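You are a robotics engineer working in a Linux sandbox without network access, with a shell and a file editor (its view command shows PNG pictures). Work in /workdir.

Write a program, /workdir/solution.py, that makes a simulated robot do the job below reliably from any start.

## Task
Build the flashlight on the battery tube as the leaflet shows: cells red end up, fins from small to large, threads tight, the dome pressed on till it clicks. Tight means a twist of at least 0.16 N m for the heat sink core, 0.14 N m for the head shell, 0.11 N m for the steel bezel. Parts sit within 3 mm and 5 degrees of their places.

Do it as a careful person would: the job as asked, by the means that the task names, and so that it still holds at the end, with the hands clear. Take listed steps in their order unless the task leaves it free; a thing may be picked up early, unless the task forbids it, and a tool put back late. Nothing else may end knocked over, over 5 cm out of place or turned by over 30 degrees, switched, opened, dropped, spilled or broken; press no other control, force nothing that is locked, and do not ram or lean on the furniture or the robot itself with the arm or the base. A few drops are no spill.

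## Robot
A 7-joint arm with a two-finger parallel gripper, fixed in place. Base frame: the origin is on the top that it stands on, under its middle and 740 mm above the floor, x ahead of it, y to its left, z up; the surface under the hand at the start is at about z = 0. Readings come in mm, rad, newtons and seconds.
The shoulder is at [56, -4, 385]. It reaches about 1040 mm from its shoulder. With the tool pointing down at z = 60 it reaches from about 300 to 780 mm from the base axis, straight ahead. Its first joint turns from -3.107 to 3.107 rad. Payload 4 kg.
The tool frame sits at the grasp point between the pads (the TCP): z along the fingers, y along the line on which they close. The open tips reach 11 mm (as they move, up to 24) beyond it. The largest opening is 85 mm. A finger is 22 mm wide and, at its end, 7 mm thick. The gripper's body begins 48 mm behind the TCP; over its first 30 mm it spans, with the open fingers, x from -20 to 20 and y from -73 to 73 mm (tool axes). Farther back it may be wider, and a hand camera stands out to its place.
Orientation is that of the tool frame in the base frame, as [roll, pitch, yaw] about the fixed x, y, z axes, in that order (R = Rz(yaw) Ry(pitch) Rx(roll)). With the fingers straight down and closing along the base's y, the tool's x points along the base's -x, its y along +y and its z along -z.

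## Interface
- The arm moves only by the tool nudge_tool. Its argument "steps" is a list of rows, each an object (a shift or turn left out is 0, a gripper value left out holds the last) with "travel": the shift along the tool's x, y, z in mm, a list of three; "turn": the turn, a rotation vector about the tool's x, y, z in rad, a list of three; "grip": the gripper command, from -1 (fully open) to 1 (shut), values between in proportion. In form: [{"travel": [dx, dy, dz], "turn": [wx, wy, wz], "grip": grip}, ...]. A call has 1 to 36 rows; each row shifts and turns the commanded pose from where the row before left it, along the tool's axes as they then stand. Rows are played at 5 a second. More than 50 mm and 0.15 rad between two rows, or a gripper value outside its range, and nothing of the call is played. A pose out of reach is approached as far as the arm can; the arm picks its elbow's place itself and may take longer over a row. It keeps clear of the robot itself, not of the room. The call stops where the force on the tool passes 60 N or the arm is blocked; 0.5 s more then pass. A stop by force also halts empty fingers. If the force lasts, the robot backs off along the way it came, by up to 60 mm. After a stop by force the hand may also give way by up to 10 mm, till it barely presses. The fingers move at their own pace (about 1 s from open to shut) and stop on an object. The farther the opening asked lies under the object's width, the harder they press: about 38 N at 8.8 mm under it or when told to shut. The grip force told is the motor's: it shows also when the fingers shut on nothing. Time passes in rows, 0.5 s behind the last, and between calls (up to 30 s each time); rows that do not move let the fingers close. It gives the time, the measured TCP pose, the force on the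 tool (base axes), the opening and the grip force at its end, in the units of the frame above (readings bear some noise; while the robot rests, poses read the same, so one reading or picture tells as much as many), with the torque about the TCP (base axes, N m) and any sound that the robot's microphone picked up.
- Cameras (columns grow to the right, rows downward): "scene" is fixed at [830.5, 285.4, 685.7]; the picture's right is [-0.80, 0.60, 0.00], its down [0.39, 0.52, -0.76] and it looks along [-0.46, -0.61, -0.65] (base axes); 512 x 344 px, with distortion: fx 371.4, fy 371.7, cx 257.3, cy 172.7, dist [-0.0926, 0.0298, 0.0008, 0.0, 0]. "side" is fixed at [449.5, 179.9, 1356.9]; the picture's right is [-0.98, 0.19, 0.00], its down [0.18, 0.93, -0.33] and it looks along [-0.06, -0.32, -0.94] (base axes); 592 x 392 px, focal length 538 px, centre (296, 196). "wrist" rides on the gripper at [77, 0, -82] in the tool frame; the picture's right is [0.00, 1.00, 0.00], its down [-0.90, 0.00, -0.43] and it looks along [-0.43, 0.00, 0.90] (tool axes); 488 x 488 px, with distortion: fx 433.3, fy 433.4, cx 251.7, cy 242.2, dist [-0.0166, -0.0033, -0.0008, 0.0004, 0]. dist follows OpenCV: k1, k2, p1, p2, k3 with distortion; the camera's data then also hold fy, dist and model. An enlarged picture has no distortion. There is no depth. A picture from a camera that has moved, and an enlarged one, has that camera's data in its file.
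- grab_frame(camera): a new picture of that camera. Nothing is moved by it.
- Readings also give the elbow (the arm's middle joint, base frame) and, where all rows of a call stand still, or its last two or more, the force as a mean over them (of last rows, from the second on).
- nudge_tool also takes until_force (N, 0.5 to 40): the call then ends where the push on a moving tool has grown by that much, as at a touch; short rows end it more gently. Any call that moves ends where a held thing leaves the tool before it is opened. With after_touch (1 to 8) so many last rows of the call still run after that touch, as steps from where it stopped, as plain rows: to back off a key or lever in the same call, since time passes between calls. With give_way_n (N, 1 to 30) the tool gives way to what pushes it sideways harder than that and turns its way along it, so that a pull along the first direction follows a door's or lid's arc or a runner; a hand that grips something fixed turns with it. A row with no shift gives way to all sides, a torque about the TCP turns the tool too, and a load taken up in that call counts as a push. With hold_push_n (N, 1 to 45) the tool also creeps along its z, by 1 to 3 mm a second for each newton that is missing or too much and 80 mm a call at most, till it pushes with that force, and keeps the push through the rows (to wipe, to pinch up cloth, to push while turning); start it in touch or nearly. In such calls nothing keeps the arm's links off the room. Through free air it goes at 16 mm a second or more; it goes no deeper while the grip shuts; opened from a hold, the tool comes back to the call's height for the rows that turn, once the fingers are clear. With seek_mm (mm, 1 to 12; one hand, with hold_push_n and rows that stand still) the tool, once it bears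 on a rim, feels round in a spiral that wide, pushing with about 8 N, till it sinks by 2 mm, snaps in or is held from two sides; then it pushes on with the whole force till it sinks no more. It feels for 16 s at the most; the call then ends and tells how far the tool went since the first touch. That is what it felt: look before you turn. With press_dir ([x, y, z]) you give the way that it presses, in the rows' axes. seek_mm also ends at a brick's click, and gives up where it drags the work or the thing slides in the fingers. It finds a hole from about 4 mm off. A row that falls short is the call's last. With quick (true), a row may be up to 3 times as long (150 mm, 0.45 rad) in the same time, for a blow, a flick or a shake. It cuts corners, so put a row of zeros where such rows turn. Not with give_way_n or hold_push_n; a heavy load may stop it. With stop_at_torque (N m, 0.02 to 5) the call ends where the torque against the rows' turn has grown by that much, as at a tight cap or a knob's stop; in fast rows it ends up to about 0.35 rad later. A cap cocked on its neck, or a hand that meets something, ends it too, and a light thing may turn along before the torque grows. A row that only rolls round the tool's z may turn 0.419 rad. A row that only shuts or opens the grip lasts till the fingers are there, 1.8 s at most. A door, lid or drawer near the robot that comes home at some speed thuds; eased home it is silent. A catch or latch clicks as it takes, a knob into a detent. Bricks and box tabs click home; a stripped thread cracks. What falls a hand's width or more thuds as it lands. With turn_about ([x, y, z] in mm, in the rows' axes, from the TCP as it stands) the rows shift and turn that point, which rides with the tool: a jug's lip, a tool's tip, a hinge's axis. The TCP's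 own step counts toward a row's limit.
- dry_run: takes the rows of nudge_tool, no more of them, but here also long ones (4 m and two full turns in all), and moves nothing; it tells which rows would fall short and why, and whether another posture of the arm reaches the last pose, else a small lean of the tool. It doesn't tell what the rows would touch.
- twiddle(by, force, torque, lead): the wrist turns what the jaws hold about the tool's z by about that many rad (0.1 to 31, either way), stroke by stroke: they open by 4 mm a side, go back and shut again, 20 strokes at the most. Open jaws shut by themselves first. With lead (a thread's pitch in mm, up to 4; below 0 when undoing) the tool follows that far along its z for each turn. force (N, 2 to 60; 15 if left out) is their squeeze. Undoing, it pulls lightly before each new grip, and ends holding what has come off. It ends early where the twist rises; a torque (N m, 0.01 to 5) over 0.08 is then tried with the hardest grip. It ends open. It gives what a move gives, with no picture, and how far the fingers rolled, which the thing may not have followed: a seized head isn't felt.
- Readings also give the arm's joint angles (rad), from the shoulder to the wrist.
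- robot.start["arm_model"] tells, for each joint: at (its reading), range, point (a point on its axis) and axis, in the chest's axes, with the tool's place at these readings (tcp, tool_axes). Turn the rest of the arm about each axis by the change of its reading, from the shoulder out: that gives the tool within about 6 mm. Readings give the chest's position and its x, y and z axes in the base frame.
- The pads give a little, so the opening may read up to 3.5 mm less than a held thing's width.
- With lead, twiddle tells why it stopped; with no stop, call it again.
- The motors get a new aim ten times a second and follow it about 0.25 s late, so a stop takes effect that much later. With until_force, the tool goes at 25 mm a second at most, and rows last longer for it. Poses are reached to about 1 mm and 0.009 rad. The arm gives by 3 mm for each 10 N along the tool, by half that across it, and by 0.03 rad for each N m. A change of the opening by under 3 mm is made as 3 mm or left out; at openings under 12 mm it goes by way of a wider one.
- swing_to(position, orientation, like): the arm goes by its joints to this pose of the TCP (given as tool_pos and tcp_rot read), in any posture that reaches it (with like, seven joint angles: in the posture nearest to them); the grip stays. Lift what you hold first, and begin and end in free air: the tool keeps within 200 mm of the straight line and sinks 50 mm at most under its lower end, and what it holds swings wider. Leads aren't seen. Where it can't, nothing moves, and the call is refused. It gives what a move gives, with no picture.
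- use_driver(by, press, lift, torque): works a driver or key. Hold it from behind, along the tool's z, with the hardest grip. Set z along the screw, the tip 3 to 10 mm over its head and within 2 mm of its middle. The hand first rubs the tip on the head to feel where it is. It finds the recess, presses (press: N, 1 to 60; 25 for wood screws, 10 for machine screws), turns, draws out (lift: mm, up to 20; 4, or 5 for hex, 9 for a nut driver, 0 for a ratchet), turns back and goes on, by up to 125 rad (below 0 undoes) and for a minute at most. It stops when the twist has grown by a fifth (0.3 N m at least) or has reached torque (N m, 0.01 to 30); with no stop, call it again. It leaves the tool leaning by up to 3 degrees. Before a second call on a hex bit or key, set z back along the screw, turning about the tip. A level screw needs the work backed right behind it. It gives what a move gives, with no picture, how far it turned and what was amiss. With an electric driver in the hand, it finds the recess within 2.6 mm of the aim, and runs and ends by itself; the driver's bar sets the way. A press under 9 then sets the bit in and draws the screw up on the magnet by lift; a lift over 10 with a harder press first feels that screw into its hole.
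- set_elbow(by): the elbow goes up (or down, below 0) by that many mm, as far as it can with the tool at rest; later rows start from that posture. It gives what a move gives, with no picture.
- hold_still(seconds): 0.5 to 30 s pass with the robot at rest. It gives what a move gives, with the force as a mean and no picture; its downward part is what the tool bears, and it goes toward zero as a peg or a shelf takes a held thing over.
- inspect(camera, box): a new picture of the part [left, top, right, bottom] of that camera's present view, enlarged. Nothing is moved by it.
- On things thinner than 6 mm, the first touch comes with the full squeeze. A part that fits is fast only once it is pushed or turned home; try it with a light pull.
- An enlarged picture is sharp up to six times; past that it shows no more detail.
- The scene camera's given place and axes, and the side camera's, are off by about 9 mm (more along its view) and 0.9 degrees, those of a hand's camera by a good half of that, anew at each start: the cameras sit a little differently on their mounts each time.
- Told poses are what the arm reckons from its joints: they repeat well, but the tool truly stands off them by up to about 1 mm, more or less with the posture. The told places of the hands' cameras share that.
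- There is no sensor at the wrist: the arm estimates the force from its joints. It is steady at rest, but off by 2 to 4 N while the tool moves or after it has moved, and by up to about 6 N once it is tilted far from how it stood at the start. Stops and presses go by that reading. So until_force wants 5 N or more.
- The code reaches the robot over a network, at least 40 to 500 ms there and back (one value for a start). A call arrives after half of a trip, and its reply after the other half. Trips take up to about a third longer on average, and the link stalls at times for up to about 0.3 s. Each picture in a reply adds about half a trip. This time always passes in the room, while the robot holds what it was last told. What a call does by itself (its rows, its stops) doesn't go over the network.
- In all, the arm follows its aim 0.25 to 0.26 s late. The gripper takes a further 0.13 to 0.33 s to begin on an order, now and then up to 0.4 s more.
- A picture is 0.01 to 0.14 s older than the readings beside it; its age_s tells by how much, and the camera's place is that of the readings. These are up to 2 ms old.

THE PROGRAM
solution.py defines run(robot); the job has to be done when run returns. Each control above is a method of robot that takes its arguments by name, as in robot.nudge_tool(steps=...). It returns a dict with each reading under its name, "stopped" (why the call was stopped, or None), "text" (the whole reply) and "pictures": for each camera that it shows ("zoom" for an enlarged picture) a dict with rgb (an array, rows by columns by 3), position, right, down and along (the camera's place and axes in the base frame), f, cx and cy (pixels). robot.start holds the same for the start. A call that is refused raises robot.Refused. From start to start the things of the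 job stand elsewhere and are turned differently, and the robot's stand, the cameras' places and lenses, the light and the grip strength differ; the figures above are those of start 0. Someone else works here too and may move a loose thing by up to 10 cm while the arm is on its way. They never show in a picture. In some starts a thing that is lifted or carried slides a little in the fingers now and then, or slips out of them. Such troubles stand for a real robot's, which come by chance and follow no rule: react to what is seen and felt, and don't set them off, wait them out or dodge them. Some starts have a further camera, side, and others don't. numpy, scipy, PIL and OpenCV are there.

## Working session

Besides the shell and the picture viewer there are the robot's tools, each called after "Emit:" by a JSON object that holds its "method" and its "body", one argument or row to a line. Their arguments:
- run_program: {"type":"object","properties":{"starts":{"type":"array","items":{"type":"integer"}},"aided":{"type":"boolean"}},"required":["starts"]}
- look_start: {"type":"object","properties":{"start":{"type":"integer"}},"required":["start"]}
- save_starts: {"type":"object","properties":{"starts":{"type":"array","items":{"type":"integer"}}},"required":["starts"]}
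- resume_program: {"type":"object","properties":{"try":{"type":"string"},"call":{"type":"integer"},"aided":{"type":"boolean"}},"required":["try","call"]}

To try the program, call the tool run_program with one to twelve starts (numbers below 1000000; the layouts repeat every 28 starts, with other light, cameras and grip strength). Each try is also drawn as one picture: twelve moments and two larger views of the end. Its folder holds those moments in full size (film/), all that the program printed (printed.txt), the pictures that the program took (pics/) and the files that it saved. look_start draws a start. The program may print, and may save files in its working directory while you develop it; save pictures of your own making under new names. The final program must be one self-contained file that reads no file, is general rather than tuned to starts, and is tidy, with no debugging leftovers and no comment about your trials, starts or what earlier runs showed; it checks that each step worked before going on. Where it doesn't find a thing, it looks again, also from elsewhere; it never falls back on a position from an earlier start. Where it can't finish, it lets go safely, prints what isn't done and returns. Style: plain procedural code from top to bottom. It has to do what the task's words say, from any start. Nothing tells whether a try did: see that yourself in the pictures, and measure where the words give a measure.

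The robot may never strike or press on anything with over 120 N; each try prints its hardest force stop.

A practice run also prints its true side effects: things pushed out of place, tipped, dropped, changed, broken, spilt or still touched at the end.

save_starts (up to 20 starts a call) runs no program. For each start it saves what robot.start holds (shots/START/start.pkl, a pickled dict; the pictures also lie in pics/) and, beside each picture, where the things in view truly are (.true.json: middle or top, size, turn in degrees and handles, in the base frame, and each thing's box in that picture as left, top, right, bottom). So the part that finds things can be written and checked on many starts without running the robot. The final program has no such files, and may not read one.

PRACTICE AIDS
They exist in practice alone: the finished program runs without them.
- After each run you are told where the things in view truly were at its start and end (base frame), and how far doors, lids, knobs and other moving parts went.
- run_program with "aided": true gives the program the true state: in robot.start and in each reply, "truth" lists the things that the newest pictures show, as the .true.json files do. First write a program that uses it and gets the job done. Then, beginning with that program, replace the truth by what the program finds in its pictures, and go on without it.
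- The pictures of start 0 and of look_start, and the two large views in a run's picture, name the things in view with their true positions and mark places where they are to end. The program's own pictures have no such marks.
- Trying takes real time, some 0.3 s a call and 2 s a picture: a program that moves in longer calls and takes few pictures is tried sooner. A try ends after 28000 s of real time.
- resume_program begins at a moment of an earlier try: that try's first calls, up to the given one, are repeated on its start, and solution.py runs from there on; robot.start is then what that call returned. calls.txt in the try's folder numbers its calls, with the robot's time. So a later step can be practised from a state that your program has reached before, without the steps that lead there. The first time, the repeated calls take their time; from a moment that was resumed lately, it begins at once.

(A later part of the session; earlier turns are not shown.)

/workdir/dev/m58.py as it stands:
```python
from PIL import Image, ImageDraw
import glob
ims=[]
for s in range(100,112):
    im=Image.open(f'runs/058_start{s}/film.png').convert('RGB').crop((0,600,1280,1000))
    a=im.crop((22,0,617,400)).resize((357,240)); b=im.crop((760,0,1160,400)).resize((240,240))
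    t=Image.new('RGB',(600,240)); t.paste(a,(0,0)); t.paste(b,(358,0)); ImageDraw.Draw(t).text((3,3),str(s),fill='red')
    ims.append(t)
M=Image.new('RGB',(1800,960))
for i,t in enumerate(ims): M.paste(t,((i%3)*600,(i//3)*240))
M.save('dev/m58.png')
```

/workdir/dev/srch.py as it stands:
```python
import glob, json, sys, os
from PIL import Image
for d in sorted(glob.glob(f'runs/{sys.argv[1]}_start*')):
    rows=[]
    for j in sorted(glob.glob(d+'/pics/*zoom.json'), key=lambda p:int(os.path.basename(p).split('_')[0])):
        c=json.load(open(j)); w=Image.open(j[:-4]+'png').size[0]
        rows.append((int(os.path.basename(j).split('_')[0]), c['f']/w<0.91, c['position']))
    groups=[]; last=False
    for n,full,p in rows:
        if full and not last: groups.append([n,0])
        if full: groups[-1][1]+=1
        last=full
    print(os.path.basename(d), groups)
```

View /workdir/dev/srch.png

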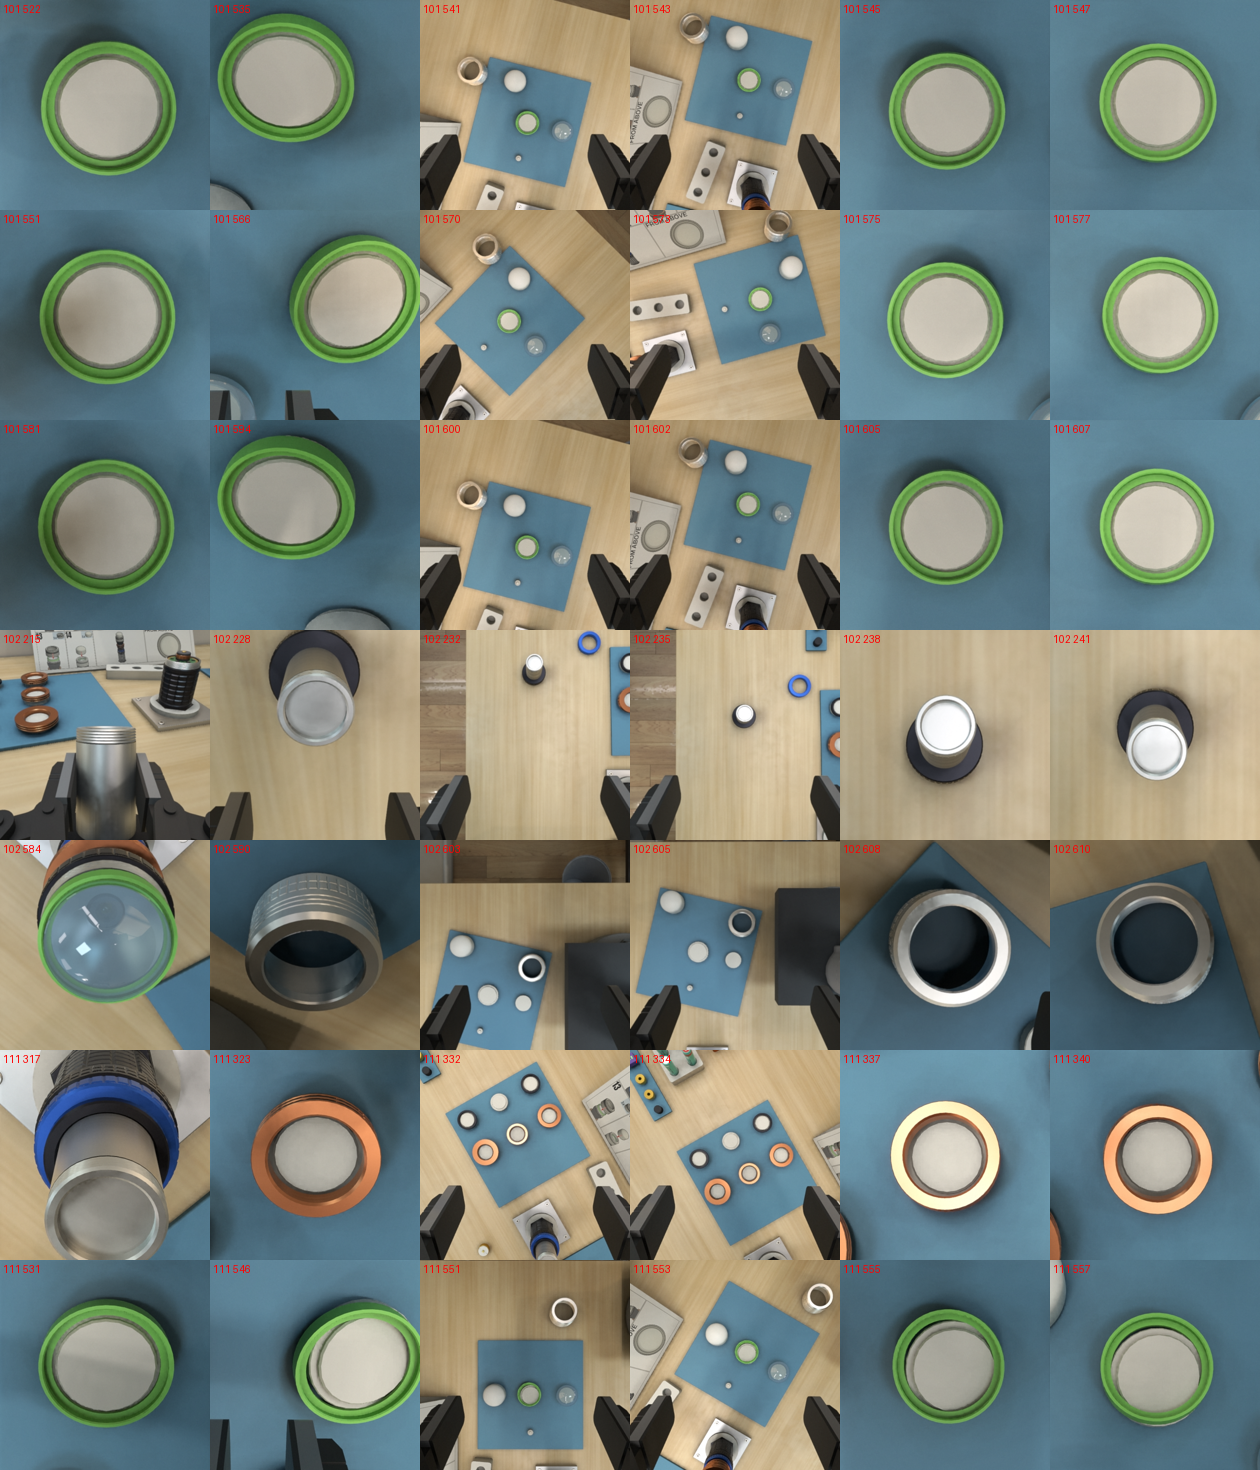

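Emit:
{"method": "run_program", "body": {
  "starts": [112,113,114,115,116,117,118,119,120,121,122,123]
}}

```text
start 112: the program ran to its end; ended at 1168 s after 587 calls; force stops 0; side effects: none; picture: runs/059_start112/film.png
truly, at the start (base frame, mm): yellow cell middle [406.0, -415.0, 38.0], turned -177.0 degrees; yellow cell middle [358.0, -417.0, 38.0], turned -137.0 degrees; yellow cell middle [270.0, -90.0, 33.0], turned -133.0 degrees; driver board middle [635.0, -105.0, 7.0], turned 36.0 degrees; dimmer ring middle [444.0, -323.0, 9.0], turned -33.0 degrees; spacer ring middle [669.0, -257.0, 17.0], turned 179.0 degrees; small copper fin middle [584.0, -338.0, 18.0], turned 179.0 degrees; spacer ring middle [668.0, -339.0, 17.0], turned 179.0 degrees; medium copper fin middle [583.0, -420.0, 18.0], turned 179.0 degrees; spacer ring middle [667.0, -421.0, 17.0], turned 179.0 degrees; large copper fin middle [585.0, -256.0, 18.0], turned 179.0 degrees; led pill middle [367.0, -155.0, 7.0], turned 93.0 degrees; reflector middle [30.0, -422.0, 22.0], turned 156.0 degrees; glow gasket middle [135.0, -333.0, 15.0], turned 180.0 degrees; domed lens middle [135.0, -251.0, 19.0], turned 180.0 degrees; heat sink core middle [503.0, -205.0, 25.0], turned 106.0 degrees
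truly, at the end (base frame, mm): yellow cell middle [338.0, -273.0, 49.0], turned -177.0 degrees; yellow cell middle [356.0, -283.0, 49.0], turned -161.0 degrees; driver board middle [351.0, -273.0, 88.0], turned 2.0 degrees; dimmer ring middle [350.0, -273.0, 95.0], turned -34.0 degrees; spacer ring middle [350.0, -273.0, 128.0], turned 155.0 degrees; small copper fin middle [350.0, -273.0, 109.0], turned 167.0 degrees; spacer ring middle [350.0, -273.0, 115.0], turned 161.0 degrees; medium copper fin middle [350.0, -273.0, 122.0], turned -175.0 degrees; spacer ring middle [350.0, -273.0, 102.0], turned 167.0 degrees; large copper fin middle [350.0, -273.0, 135.0], turned 144.0 degrees; led pill middle [350.0, -273.0, 150.0], turned 71.0 degrees; reflector middle [350.0, -273.0, 170.0], turned -149.0 degrees; glow gasket middle [350.0, -273.0, 187.0], turned -82.0 degrees; domed lens middle [350.0, -273.0, 193.0], turned -165.0 degrees; heat sink core middle [350.0, -273.0, 112.0], turned -12.0 degrees; head shell middle [350.0, -273.0, 159.0], turned -22.0 degrees
Done: every part is seated, the threads are tight and the dome has clicked.

start 113: the program ran to its end; ended at 1308 s after 649 calls; force stops 0; side effects: none; picture: runs/059_start113/film.png
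truly, at the start (base frame, mm): yellow cell middle [455.0, -366.0, 33.0], turned -74.0 degrees; yellow cell middle [364.0, -356.0, 33.0], turned 27.0 degrees; yellow cell middle [149.0, -395.0, 33.0], turned -124.0 degrees; driver board middle [207.0, -57.0, 7.0], turned 68.0 degrees; dimmer ring middle [518.0, -337.0, 11.0], turned -79.0 degrees; spacer ring middle [699.0, -151.0, 17.0], turned -180.0 degrees; small copper fin middle [615.0, -233.0, 18.0], turned -180.0 degrees; spacer ring middle [699.0, -233.0, 17.0], turned -180.0 degrees; medium copper fin middle [615.0, -315.0, 18.0], turned -180.0 degrees; spacer ring middle [699.0, -315.0, 17.0], turned -180.0 degrees; large copper fin middle [615.0, -151.0, 18.0], turned -180.0 degrees; led pill middle [520.0, -10.0, 7.0], turned -42.0 degrees; centring ring middle [269.0, -233.0, 17.0], turned -180.0 degrees; reflector middle [358.0, -35.0, 16.0], turned 38.0 degrees; glow gasket middle [185.0, -233.0, 15.0], turned -180.0 degrees; domed lens middle [185.0, -151.0, 19.0], turned -180.0 degrees
truly, at the end (base frame, mm): yellow cell middle [406.0, -163.0, 49.0], turned -57.0 degrees; yellow cell middle [389.0, -173.0, 49.0], turned 44.0 degrees; yellow cell middle [406.0, -182.0, 49.0], turned -78.0 degrees; driver board middle [400.0, -173.0, 88.0], turned 53.0 degrees; dimmer ring middle [400.0, -173.0, 95.0], turned -76.0 degrees; spacer ring middle [401.0, -173.0, 102.0], turned 165.0 degrees; small copper fin middle [400.0, -173.0, 109.0], turned 172.0 degrees; spacer ring middle [400.0, -172.0, 115.0], turned 167.0 degrees; medium copper fin middle [400.0, -173.0, 122.0], turned 178.0 degrees; spacer ring middle [400.0, -173.0, 128.0], turned 176.0 degrees; large copper fin middle [400.0, -173.0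, 135.0], turned 165.0 degrees; led pill middle [401.0, -173.0, 150.0], turned -72.0 degrees; centring ring middle [401.0, -173.0, 157.0], turned -174.0 degrees; reflector middle [400.0, -173.0, 170.0], turned -1.0 degrees; glow gasket middle [401.0, -173.0, 187.0], turned -68.0 degrees; domed lens middle [400.0, -173.0, 193.0], turned -177.0 degrees
Done: every part is seated, the threads are tight and the dome has clicked.

start 114: the program ran to its end; ended at 1247 s after 554 calls; force stops 0; side effects: none; picture: runs/059_start114/film.png
truly, at the start (base frame, mm): yellow cell middle [458.0, -356.0, 33.0], turned -146.0 degrees; yellow cell middle [454.0, -445.0, 33.0], turned -61.0 degrees; yellow cell middle [323.0, -467.0, 33.0], turned 72.0 degrees; driver board middle [688.0, -71.0, 7.0], turned -179.0 degrees; dimmer ring middle [696.0, -523.0, 5.0], turned -129.0 degrees; spacer ring middle [699.0, -251.0, 17.0], turned -180.0 degrees; small copper fin middle [615.0, -333.0, 18.0], turned -180.0 degrees; spacer ring middle [699.0, -333.0, 17.0], turned -180.0 degrees; medium copper fin middle [615.0, -415.0, 18.0], turned -180.0 degrees; spacer ring middle [699.0, -415.0, 17.0], turned -180.0 degrees; large copper fin middle [615.0, -251.0, 18.0], turned -180.0 degrees; led pill middle [354.0, -168.0, 7.0], turned -54.0 degrees; centring ring middle [246.0, -297.0, 17.0], turned 167.0 degrees; reflector middle [166.0, -352.0, 22.0], turned -173.0 degrees; glow gasket middle [164.0, -278.0, 15.0], turned 167.0 degrees; domed lens middle [183.0, -199.0, 19.0], turned 167.0 degrees
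truly, at the end (base frame, mm): yellow cell middle [406.0, -283.0, 49.0], turned -136.0 degrees; yellow cell middle [389.0, -273.0, 49.0], turned -40.0 degrees; yellow cell middle [406.0, -262.0, 49.0], turned 82.0 degrees; driver board middle [401.0, -272.0, 88.0], turned 142.0 degrees; dimmer ring middle [401.0, -273.0, 95.0], turned -67.0 degrees; spacer ring middle [400.0, -273.0, 128.0], turned 152.0 degrees; small copper fin middle [401.0, -273.0, 109.0], turned 177.0 degrees; spacer ring middle [400.0, -273.0, 115.0], turned 159.0 degrees; medium copper fin middle [401.0, -273.0, 122.0], turned -178.0 degrees; spacer ring middle [401.0, -273.0, 102.0], turned 178.0 degrees; large copper fin middle [400.0, -273.0, 135.0], turned -174.0 degrees; led pill middle [401.0, -273.0, 150.0], turned -75.0 degrees; reflector middle [400.0, -273.0, 170.0], turned -140.0 degrees; glow gasket middle [400.0, -273.0, 187.0], turned -163.0 degrees; domed lens middle [400.0, -273.0, 193.0], turned -178.0 degrees; heat sink core middle [400.0, -273.0, 112.0], turned 163.0 degrees
Done: every part is seated, the threads are tight and the dome has clicked.

start 115: the program ran to its end; ended at 1259 s after 599 calls; force stops 0; side effects: none; picture: runs/059_start115/film.png
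truly, at the start (base frame, mm): yellow cell middle [460.0, -253.0, 38.0], turned -169.0 degrees; yellow cell middle [474.0, -358.0, 33.0], turned 145.0 degrees; yellow cell middle [-44.0, -275.0, 33.0], turned -176.0 degrees; driver board middle [533.0, -27.0, 11.0], turned 112.0 degrees; dimmer ring middle [550.0, -128.0, 11.0], turned -97.0 degrees; spacer ring middle [734.0, -52.0, 17.0], turned -172.0 degrees; small copper fin middle [662.0, -145.0, 18.0], turned -172.0 degrees; spacer ring middle [746.0, -133.0, 17.0], turned -172.0 degrees; medium copper fin middle [674.0, -226.0, 18.0], turned -172.0 degrees; spacer ring middle [757.0, -214.0, 17.0], turned -172.0 degrees; large copper fin middle [651.0, -64.0, 18.0], turned -172.0 degrees; led pill middle [451.0, -50.0, 7.0], turned 3.0 degrees; centring ring middle [269.0, -233.0, 17.0], turned -180.0 degrees; reflector middle [366.0, 1.0, 16.0], turned -42.0 degrees; glow gasket middle [185.0, -233.0, 15.0], turned -180.0 degrees; domed lens middle [185.0, -151.0, 19.0], turned -180.0 degrees
truly, at the end (base frame, mm): yellow cell middle [406.0, -183.0, 49.0], turned -171.0 degrees; yellow cell middle [389.0, -172.0, 49.0], turned 153.0 degrees; yellow cell middle [406.0, -163.0, 49.0], turned -85.0 degrees; driver board middle [401.0, -173.0, 88.0], turned -3.0 degrees; dimmer ring middle [401.0, -173.0, 95.0], turned -115.0 degrees; spacer ring middle [400.0, -172.0, 115.0], turned 163.0 degrees; small copper fin middle [401.0, -173.0, 109.0], turned 168.0 degrees; spacer ring middle [401.0, -173.0, 128.0], turned 165.0 degrees; medium copper fin middle [401.0, -173.0, 122.0], turned 175.0 degrees; spacer ring middle [400.0, -173.0, 102.0], turned 158.0 degrees; large copper fin middle [401.0,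 -173.0, 135.0], turned 163.0 degrees; led pill middle [401.0, -173.0, 150.0], turned -21.0 degrees; centring ring middle [401.0, -173.0, 157.0], turned -154.0 degrees; reflector middle [400.0, -173.0, 170.0], turned -89.0 degrees; glow gasket middle [401.0, -173.0, 187.0], turned 39.0 degrees; domed lens middle [400.0, -173.0, 193.0], turned -154.0 degrees
Done: every part is seated, the threads are tight and the dome has clicked.

start 116: the program ran to its end; ended at 1282 s after 597 calls; force stops 0; side effects: none; picture: runs/059_start116/film.png
truly, at the start (base frame, mm): yellow cell middle [448.0, -347.0, 38.0], turned 179.0 degrees; yellow cell middle [364.0, -401.0, 19.0], turned -153.0 degrees; yellow cell middle [147.0, -466.0, 33.0], turned 124.0 degrees; driver board middle [527.0, -183.0, 13.0], turned -76.0 degrees; dimmer ring middle [589.0, -103.0, 5.0], turned -85.0 degrees; spacer ring middle [699.0, -201.0, 17.0], turned -180.0 degrees; small copper fin middle [615.0, -283.0, 18.0], turned -180.0 degrees; spacer ring middle [699.0, -283.0, 17.0], turned -180.0 degrees; medium copper fin middle [615.0, -365.0, 18.0], turned -180.0 degrees; spacer ring middle [699.0, -365.0, 17.0], turned -180.0 degrees; large copper fin middle [615.0, -201.0, 18.0], turned -180.0 degrees; led pill middle [127.0, -342.0, 13.0], turned -159.0 degrees; centring ring middle [269.0, -283.0, 17.0], turned -180.0 degrees; reflector middle [289.0, -203.0, 22.0], turned 169.0 degrees; glow gasket middle [185.0, -283.0, 15.0], turned -180.0 degrees; domed lens middle [185.0, -201.0, 19.0], turned -180.0 degrees
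truly, at the end (base frame, mm): yellow cell middle [406.0, -233.0, 49.0], turned -176.0 degrees; yellow cell middle [389.0, -223.0, 49.0], turned 50.0 degrees; yellow cell middle [405.0, -213.0, 49.0], turned -89.0 degrees; driver board middle [401.0, -223.0, 88.0], turned -86.0 degrees; dimmer ring middle [400.0, -223.0, 95.0], turned -107.0 degrees; spacer ring middle [400.0, -223.0, 115.0], turned 165.0 degrees; small copper fin middle [400.0, -223.0, 109.0], turned 174.0 degrees; spacer ring middle [400.0, -223.0, 128.0], turned 170.0 degrees; medium copper fin middle [400.0, -223.0, 122.0], turned -165.0 degrees; spacer ring middle [400.0, -223.0, 102.0], turned 176.0 degrees; large copper fin middle [400.0, -223.0, 135.0], turned 152.0 degrees; led pill middle [400.0, -223.0, 150.0], turned -105.0 degrees; centring ring middle [400.0, -223.0, 157.0], turned -165.0 degrees; reflector middle [400.0, -223.0, 170.0], turned -171.0 degrees; glow gasket middle [400.0, -223.0, 187.0], turned -173.0 degrees; domed lens middle [400.0, -223.0, 193.0], turned -147.0 degrees
Done: every part is seated, the threads are tight and the dome has clicked.

start 117: the program ran to its end; ended at 1425 s after 657 calls; force stops 0; side effects: none; picture: runs/059_start117/film.png
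truly, at the start (base frame, mm): yellow cell middle [448.0, -314.0, 38.0], turned -169.0 degrees; yellow cell middle [411.0, -404.0, 33.0], turned -180.0 degrees; yellow cell middle [357.0, -410.0, 33.0], turned 61.0 degrees; driver board middle [514.0, -243.0, 11.0], turned -176.0 degrees; dimmer ring middle [582.0, -84.0, 5.0], turned -41.0 degrees; spacer ring middle [731.0, -202.0, 17.0], turned -177.0 degrees; small copper fin middle [651.0, -288.0, 18.0], turned -177.0 degrees; spacer ring middle [735.0, -284.0, 17.0], turned -177.0 degrees; medium copper fin middle [655.0, -370.0, 18.0], turned -177.0 degrees; spacer ring middle [739.0, -366.0, 17.0], turned -177.0 degrees; large copper fin middle [647.0, -206.0, 18.0], turned -177.0 degrees; led pill middle [413.0, -125.0, 7.0], turned -144.0 degrees; centring ring middle [269.0, -283.0, 17.0], turned -180.0 degrees; reflector middle [246.0, -364.0, 22.0], turned -62.0 degrees; glow gasket middle [185.0, -283.0, 15.0], turned -180.0 degrees; domed lens middle [185.0, -201.0, 19.0], turned -180.0 degrees
truly, at the end (base frame, mm): yellow cell middle [406.0, -212.0, 49.0], turned -168.0 degrees; yellow cell middle [407.0, -233.0, 49.0], turned -164.0 degrees; yellow cell middle [389.0, -223.0, 49.0], turned 68.0 degrees; driver board middle [401.0, -223.0, 88.0], turned 136.0 degrees; dimmer ring middle [400.0, -223.0, 95.0], turned -63.0 degrees; spacer ring middle [401.0, -223.0, 102.0], turned 166.0 degrees; small copper fin middle [400.0, -223.0, 109.0], turned 177.0 degrees; spacer ring middle [400.0, -223.0, 128.0], turned 173.0 degrees; medium copper fin middle [400.0, -223.0, 122.0], turned -174.0 degrees; spacer ring middle [400.0, -223.0, 115.0], turned 180.0 degrees; large copper fin middle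 [400.0, -223.0, 135.0], turned 102.0 degrees; led pill middle [401.0, -223.0, 150.0], turned -173.0 degrees; reflector middle [400.0, -223.0, 170.0], turned -39.0 degrees; glow gasket middle [400.0, -223.0, 187.0], turned 69.0 degrees; domed lens middle [400.0, -223.0, 193.0], turned -152.0 degrees; heat sink core middle [400.0, -223.0, 112.0], turned 51.0 degrees
Done: every part is seated, the threads are tight and the dome has clicked.

start 118: the program ran to its end; ended at 1143 s after 541 calls; force stops 0; side effects: none; picture: runs/059_start118/film.png
truly, at the start (base frame, mm): yellow cell middle [397.0, -436.0, 38.0], turned 171.0 degrees; yellow cell middle [350.0, -429.0, 38.0], turned -149.0 degrees; yellow cell middle [298.0, -369.0, 33.0], turned -111.0 degrees; driver board middle [373.0, -129.0, 7.0], turned 153.0 degrees; dimmer ring middle [474.0, -259.0, 11.0], turned -174.0 degrees; spacer ring middle [661.0, -248.0, 17.0], turned -179.0 degrees; small copper fin middle [578.0, -331.0, 18.0], turned -179.0 degrees; spacer ring middle [662.0, -330.0, 17.0], turned -179.0 degrees; medium copper fin middle [579.0, -413.0, 18.0], turned -179.0 degrees; spacer ring middle [663.0, -412.0, 17.0], turned -179.0 degrees; large copper fin middle [577.0, -249.0, 18.0], turned -179.0 degrees; led pill middle [152.0, -404.0, 13.0], turned -64.0 degrees; centring ring middle [219.0, -333.0, 17.0], turned -180.0 degrees; reflector middle [215.0, -134.0, 16.0], turned 145.0 degrees; glow gasket middle [135.0, -333.0, 15.0], turned -180.0 degrees; domed lens middle [135.0, -251.0, 19.0], turned -180.0 degrees
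truly, at the end (base frame, mm): yellow cell middle [357.0, -283.0, 49.0], turned 169.0 degrees; yellow cell middle [357.0, -263.0, 49.0], turned 156.0 degrees; yellow cell middle [338.0, -274.0, 49.0], turned -101.0 degrees; driver board middle [351.0, -274.0, 88.0], turned 128.0 degrees; dimmer ring middle [351.0, -273.0, 95.0], turned 171.0 degrees; spacer ring middle [350.0, -273.0, 115.0], turned 153.0 degrees; small copper fin middle [350.0, -273.0, 109.0], turned 166.0 degrees; spacer ring middle [350.0, -273.0, 102.0], turned 163.0 degrees; medium copper fin middle [350.0, -273.0, 122.0], turned -174.0 degrees; spacer ring middle [350.0, -273.0, 128.0], turned 168.0 degrees; large copper fin middle [350.0, -273.0, 135.0], turned 159.0 degrees; led pill middle [350.0, -273.0, 150.0], turned -54.0 degrees; centring ring middle [350.0, -272.0, 157.0], turned -151.0 degrees; reflector middle [350.0, -273.0, 170.0], turned 146.0 degrees; glow gasket middle [350.0, -273.0, 187.0], turned -83.0 degrees; domed lens middle [350.0, -273.0, 193.0], turned -148.0 degrees
Done: every part is seated, the threads are tight and the dome has clicked.

start 119: the program ran to its end; ended at 1229 s after 584 calls; force stops 0; side effects: none; picture: runs/059_start119/film.png
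truly, at the start (base frame, mm): yellow cell middle [396.0, -355.0, 38.0], turned -174.0 degrees; yellow cell middle [348.0, -360.0, 38.0], turned -134.0 degrees; yellow cell middle [300.0, -365.0, 38.0], turned -94.0 degrees; driver board middle [641.0, -96.0, 7.0], turned -83.0 degrees; dimmer ring middle [563.0, -111.0, 5.0], turned 47.0 degrees; spacer ring middle [649.0, -201.0, 17.0], turned 180.0 degrees; small copper fin middle [565.0, -283.0, 18.0], turned -180.0 degrees; spacer ring middle [649.0, -283.0, 17.0], turned 180.0 degrees; medium copper fin middle [565.0, -365.0, 18.0], turned -180.0 degrees; spacer ring middle [649.0, -365.0, 17.0], turned 180.0 degrees; large copper fin middle [565.0, -201.0, 18.0], turned -180.0 degrees; led pill middle [300.0, -120.0, 7.0], turned -163.0 degrees; reflector middle [241.0, -214.0, 22.0], turned 153.0 degrees; glow gasket middle [135.0, -283.0, 15.0], turned -180.0 degrees; domed lens middle [135.0, -201.0, 19.0], turned -180.0 degrees; heat sink core middle [434.0, -59.0, 23.0], turned 69.0 degrees
truly, at the end (base frame, mm): yellow cell middle [356.0, -234.0, 49.0], turned 146.0 degrees; yellow cell middle [338.0, -224.0, 49.0], turned -100.0 degrees; yellow cell middle [356.0, -212.0, 49.0], turned -94.0 degrees; driver board middle [350.0, -222.0, 88.0], turned -105.0 degrees; dimmer ring middle [350.0, -223.0, 95.0], turned 27.0 degrees; spacer ring middle [350.0, -223.0, 128.0], turned 165.0 degrees; small copper fin middle [350.0, -223.0, 109.0], turned 176.0 degrees; spacer ring middle [350.0, -223.0, 102.0], turned 173.0 degrees; medium copper fin middle [351.0, -223.0, 122.0], turned -178.0 degrees; spacer ring middle [350.0, -223.0, 115.0], turned -172.0 degrees; large copper fin middle [351.0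, -223.0, 135.0], turned 168.0 degrees; reflector middle [350.0, -222.0, 170.0], turned 163.0 degrees; glow gasket middle [350.0, -223.0, 187.0], turned -54.0 degrees; domed lens middle [350.0, -223.0, 193.0], turned -147.0 degrees; heat sink core middle [350.0, -223.0, 112.0], turned 141.0 degrees; head shell middle [350.0, -223.0, 159.0], turned -50.0 degrees
Done: every part is seated, the threads are tight and the dome has clicked.

start 120: the program ran to its end; ended at 1663 s after 781 calls; force stops 0; side effects: none; picture: runs/059_start120/film.png
truly, at the start (base frame, mm): yellow cell middle [460.0, -253.0, 33.0], turned -79.0 degrees; yellow cell middle [384.0, -244.0, 14.0], turned 49.0 degrees; yellow cell middle [415.0, -346.0, 33.0], turned 164.0 degrees; driver board middle [668.0, 43.0, 7.0], turned 169.0 degrees; dimmer ring middle [490.0, -199.0, 11.0], turned 83.0 degrees; spacer ring middle [699.0, -151.0, 17.0], turned -180.0 degrees; small copper fin middle [615.0, -233.0, 18.0], turned -180.0 degrees; spacer ring middle [699.0, -233.0, 17.0], turned -180.0 degrees; medium copper fin middle [615.0, -315.0, 18.0], turned -180.0 degrees; spacer ring middle [699.0, -315.0, 17.0], turned -180.0 degrees; large copper fin middle [615.0, -151.0, 18.0], turned -180.0 degrees; led pill middle [101.0, -450.0, 7.0], turned -146.0 degrees; centring ring middle [269.0, -233.0, 17.0], turned -180.0 degrees; reflector middle [282.0, -334.0, 22.0], turned -144.0 degrees; glow gasket middle [185.0, -233.0, 15.0], turned -180.0 degrees; domed lens middle [185.0, -151.0, 19.0], turned -180.0 degrees
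truly, at the end (base frame, mm): yellow cell middle [389.0, -173.0, 49.0], turned -87.0 degrees; yellow cell middle [407.0, -163.0, 49.0], turned 139.0 degrees; yellow cell middle [406.0, -183.0, 49.0], turned -176.0 degrees; driver board middle [400.0, -173.0, 88.0], turned 135.0 degrees; dimmer ring middle [400.0, -173.0, 95.0], turned 60.0 degrees; spacer ring middle [401.0, -173.0, 115.0], turned 164.0 degrees; small copper fin middle [401.0, -173.0, 109.0], turned 168.0 degrees; spacer ring middle [401.0, -173.0, 102.0], turned 166.0 degrees; medium copper fin middle [401.0, -173.0, 122.0], turned -167.0 degrees; spacer ring middle [400.0, -173.0, 128.0], turned 172.0 degrees; large copper fin middle [400.0, -173.0, 135.0], turned 164.0 degrees; led pill middle [401.0, -173.0, 150.0], turned -84.0 degrees; centring ring middle [401.0, -173.0, 157.0], turned -156.0 degrees; reflector middle [400.0, -173.0, 170.0], turned -124.0 degrees; glow gasket middle [401.0, -173.0, 187.0], turned -20.0 degrees; domed lens middle [400.0, -173.0, 193.0], turned -149.0 degrees
Done: every part is seated, the threads are tight and the dome has clicked.

start 121: the program ran to its end; ended at 1246 s after 643 calls; force stops 0; side effects: none; picture: runs/059_start121/film.png
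truly, at the start (base frame, mm): yellow cell middle [450.0, -286.0, 38.0], turned -176.0 degrees; yellow cell middle [402.0, -290.0, 38.0], turned -136.0 degrees; yellow cell middle [354.0, -293.0, 38.0], turned -96.0 degrees; driver board middle [801.0, -232.0, 7.0], turned 65.0 degrees; dimmer ring middle [478.0, -211.0, 9.0], turned 37.0 degrees; spacer ring middle [703.0, -163.0, 17.0], turned -180.0 degrees; small copper fin middle [619.0, -245.0, 18.0], turned -180.0 degrees; spacer ring middle [703.0, -245.0, 17.0], turned -180.0 degrees; medium copper fin middle [619.0, -327.0, 18.0], turned -180.0 degrees; spacer ring middle [703.0, -327.0, 17.0], turned -180.0 degrees; large copper fin middle [619.0, -163.0, 18.0], turned -180.0 degrees; led pill middle [-19.0, -158.0, 7.0], turned 148.0 degrees; centring ring middle [269.0, -233.0, 17.0], turned 180.0 degrees; reflector middle [352.0, -363.0, 16.0], turned -1.0 degrees; glow gasket middle [185.0, -233.0, 15.0], turned 180.0 degrees; domed lens middle [185.0, -151.0, 19.0], turned 180.0 degrees
truly, at the end (base frame, mm): yellow cell middle [406.0, -183.0, 49.0], turned 175.0 degrees; yellow cell middle [405.0, -163.0, 49.0], turned -113.0 degrees; yellow cell middle [389.0, -173.0, 49.0], turned -93.0 degrees; driver board middle [400.0, -173.0, 88.0], turned 53.0 degrees; dimmer ring middle [400.0, -173.0, 95.0], turned 21.0 degrees; spacer ring middle [400.0, -173.0, 128.0], turned 164.0 degrees; small copper fin middle [401.0, -173.0, 109.0], turned 171.0 degrees; spacer ring middle [400.0, -173.0, 115.0], turned 167.0 degrees; medium copper fin middle [401.0, -173.0, 122.0], turned 177.0 degrees; spacer ring middle [400.0, -173.0, 102.0], turned 174.0 degrees; large copper fin middle [401.0, -173.0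, 135.0], turned 164.0 degrees; led pill middle [400.0, -173.0, 150.0], turned -144.0 degrees; centring ring middle [400.0, -173.0, 157.0], turned -171.0 degrees; reflector middle [400.0, -173.0, 170.0], turned 15.0 degrees; glow gasket middle [401.0, -173.0, 187.0], turned 37.0 degrees; domed lens middle [401.0, -173.0, 193.0], turned -152.0 degrees
Done: every part is seated, the threads are tight and the dome has clicked.

start 122: the program ran to its end; ended at 1401 s after 698 calls; force stops 0; side effects: none; picture: runs/059_start122/film.png
truly, at the start (base frame, mm): yellow cell middle [549.0, 350.0, 38.0], turned -6.0 degrees; yellow cell middle [597.0, 345.0, 38.0], turned 34.0 degrees; yellow cell middle [645.0, 401.0, 33.0], turned -20.0 degrees; driver board middle [475.0, 276.0, 13.0], turned 71.0 degrees; dimmer ring middle [488.0, 91.0, 5.0], turned -80.0 degrees; spacer ring middle [297.0, 212.0, 17.0], turned 5.0 degrees; small copper fin middle [373.0, 301.0, 18.0], turned 5.0 degrees; spacer ring middle [289.0, 294.0, 17.0], turned 5.0 degrees; medium copper fin middle [365.0, 383.0, 18.0], turned 5.0 degrees; spacer ring middle [281.0, 375.0, 17.0], turned 5.0 degrees; large copper fin middle [380.0, 220.0, 18.0], turned 5.0 degrees; led pill middle [735.0, 67.0, 7.0], turned -142.0 degrees; centring ring middle [731.0, 283.0, 17.0], turned 0.0 degrees; reflector middle [841.0, 388.0, 22.0], turned 88.0 degrees; glow gasket middle [815.0, 283.0, 15.0], turned 0.0 degrees; domed lens middle [815.0, 201.0, 19.0], turned 0.0 degrees
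truly, at the end (base frame, mm): yellow cell middle [594.0, 233.0, 49.0], turned -24.0 degrees; yellow cell middle [612.0, 223.0, 49.0], turned 39.0 degrees; yellow cell middle [594.0, 213.0, 49.0], turned -42.0 degrees; driver board middle [600.0, 223.0, 88.0], turned 57.0 degrees; dimmer ring middle [600.0, 224.0, 95.0], turned -79.0 degrees; spacer ring middle [600.0, 224.0, 115.0], turned -20.0 degrees; small copper fin middle [600.0, 224.0, 109.0], turned -22.0 degrees; spacer ring middle [600.0, 223.0, 128.0], turned -32.0 degrees; medium copper fin middle [600.0, 223.0, 122.0], turned -27.0 degrees; spacer ring middle [600.0, 224.0, 102.0], turned -36.0 degrees; large copper fin middle [600.0, 223.0, 135.0], turned -10.0 degrees; led pill middle [600.0, 224.0, 150.0], turned -143.0 degrees; centring ring middle [600.0, 223.0, 157.0], turned -23.0 degrees; reflector middle [600.0, 223.0, 170.0], turned 46.0 degrees; glow gasket middle [600.0, 223.0, 187.0], turned -15.0 degrees; domed lens middle [599.0, 224.0, 193.0], turned 4.0 degrees
Done: every part is seated, the threads are tight and the dome has clicked.

start 123: the program ran to its end; ended at 1371 s after 580 calls; force stops 0; side effects: none; picture: runs/059_start123/film.png
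truly, at the start (base frame, mm): yellow cell middle [433.0, -235.0, 33.0], turned 70.0 degrees; yellow cell middle [397.0, -277.0, 33.0], turned -83.0 degrees; yellow cell middle [340.0, -259.0, 33.0], turned 166.0 degrees; driver board middle [782.0, -146.0, 7.0], turned -148.0 degrees; dimmer ring middle [531.0, -245.0, 11.0], turned 135.0 degrees; spacer ring middle [699.0, -151.0, 17.0], turned 180.0 degrees; small copper fin middle [615.0, -233.0, 18.0], turned 180.0 degrees; spacer ring middle [699.0, -233.0, 17.0], turned 180.0 degrees; medium copper fin middle [615.0, -315.0, 18.0], turned 180.0 degrees; spacer ring middle [699.0, -315.0, 17.0], turned 180.0 degrees; large copper fin middle [615.0, -151.0, 18.0], turned 180.0 degrees; led pill middle [-1.0, -308.0, 7.0], turned 40.0 degrees; centring ring middle [269.0, -233.0, 17.0], turned -180.0 degrees; reflector middle [64.0, -409.0, 16.0], turned -60.0 degrees; glow gasket middle [185.0, -233.0, 15.0], turned -180.0 degrees; domed lens middle [185.0, -151.0, 19.0], turned -180.0 degrees
truly, at the end (base frame, mm): yellow cell middle [389.0, -173.0, 49.0], turned 74.0 degrees; yellow cell middle [405.0, -163.0, 49.0], turned -79.0 degrees; yellow cell middle [406.0, -183.0, 49.0], turned 167.0 degrees; driver board middle [401.0, -174.0, 88.0], turned -166.0 degrees; dimmer ring middle [400.0, -173.0, 95.0], turned 132.0 degrees; spacer ring middle [400.0, -173.0, 115.0], turned 163.0 degrees; small copper fin middle [400.0, -173.0, 109.0], turned 170.0 degrees; spacer ring middle [400.0, -173.0, 128.0], turned 165.0 degrees; medium copper fin middle [400.0, -173.0, 122.0], turned 177.0 degrees; spacer ring middle [400.0, -173.0, 102.0], turned 169.0 degrees; large copper fin middle [400.0, -173.0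, 135.0], turned 163.0 degrees; led pill middle [400.0, -173.0, 150.0], turned 114.0 degrees; centring ring middle [400.0, -173.0, 157.0], turned -172.0 degrees; reflector middle [400.0, -174.0, 170.0], turned 20.0 degrees; glow gasket middle [401.0, -174.0, 187.0], turned -147.0 degrees; domed lens middle [400.0, -174.0, 193.0], turned -153.0 degrees
Done: every part is seated, the threads are tight and the dome has clicked.
```

```bash
cd /workdir; cmp solution.py runs/059_start123/solution.py && echo same file; sed -i 's/range(100,112)/range(112,124)/; s/058_start/059_start/' dev/m58.py; dev/py dev/m58.py; dev/py dev/srch.py 059; for s in $(seq 112 123); do echo -n "$s:$(grep -c twiddle runs/059_start$s/calls.txt) "; done
```

```text
same file
059_start112 [[64, 10]]
059_start113 [[67, 10], [506, 2]]
059_start114 [[67, 10]]
059_start115 [[67, 10], [487, 2]]
059_start116 [[60, 10]]
059_start117 [[67, 10], [161, 2], [237, 2], [478, 2]]
059_start118 [[64, 10]]
059_start119 [[67, 10]]
059_start120 [[67, 10], [140, 2], [168, 2], [238, 2], [252, 10], [357, 2], [714, 2]]
059_start121 [[113, 10], [263, 1]]
059_start122 [[68, 10], [315, 2], [455, 2]]
059_start123 [[64, 10]]
112:6 113:6 114:6 115:6 116:6 117:6 118:6 119:6 120:6 121:6 122:6 123:6 
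```

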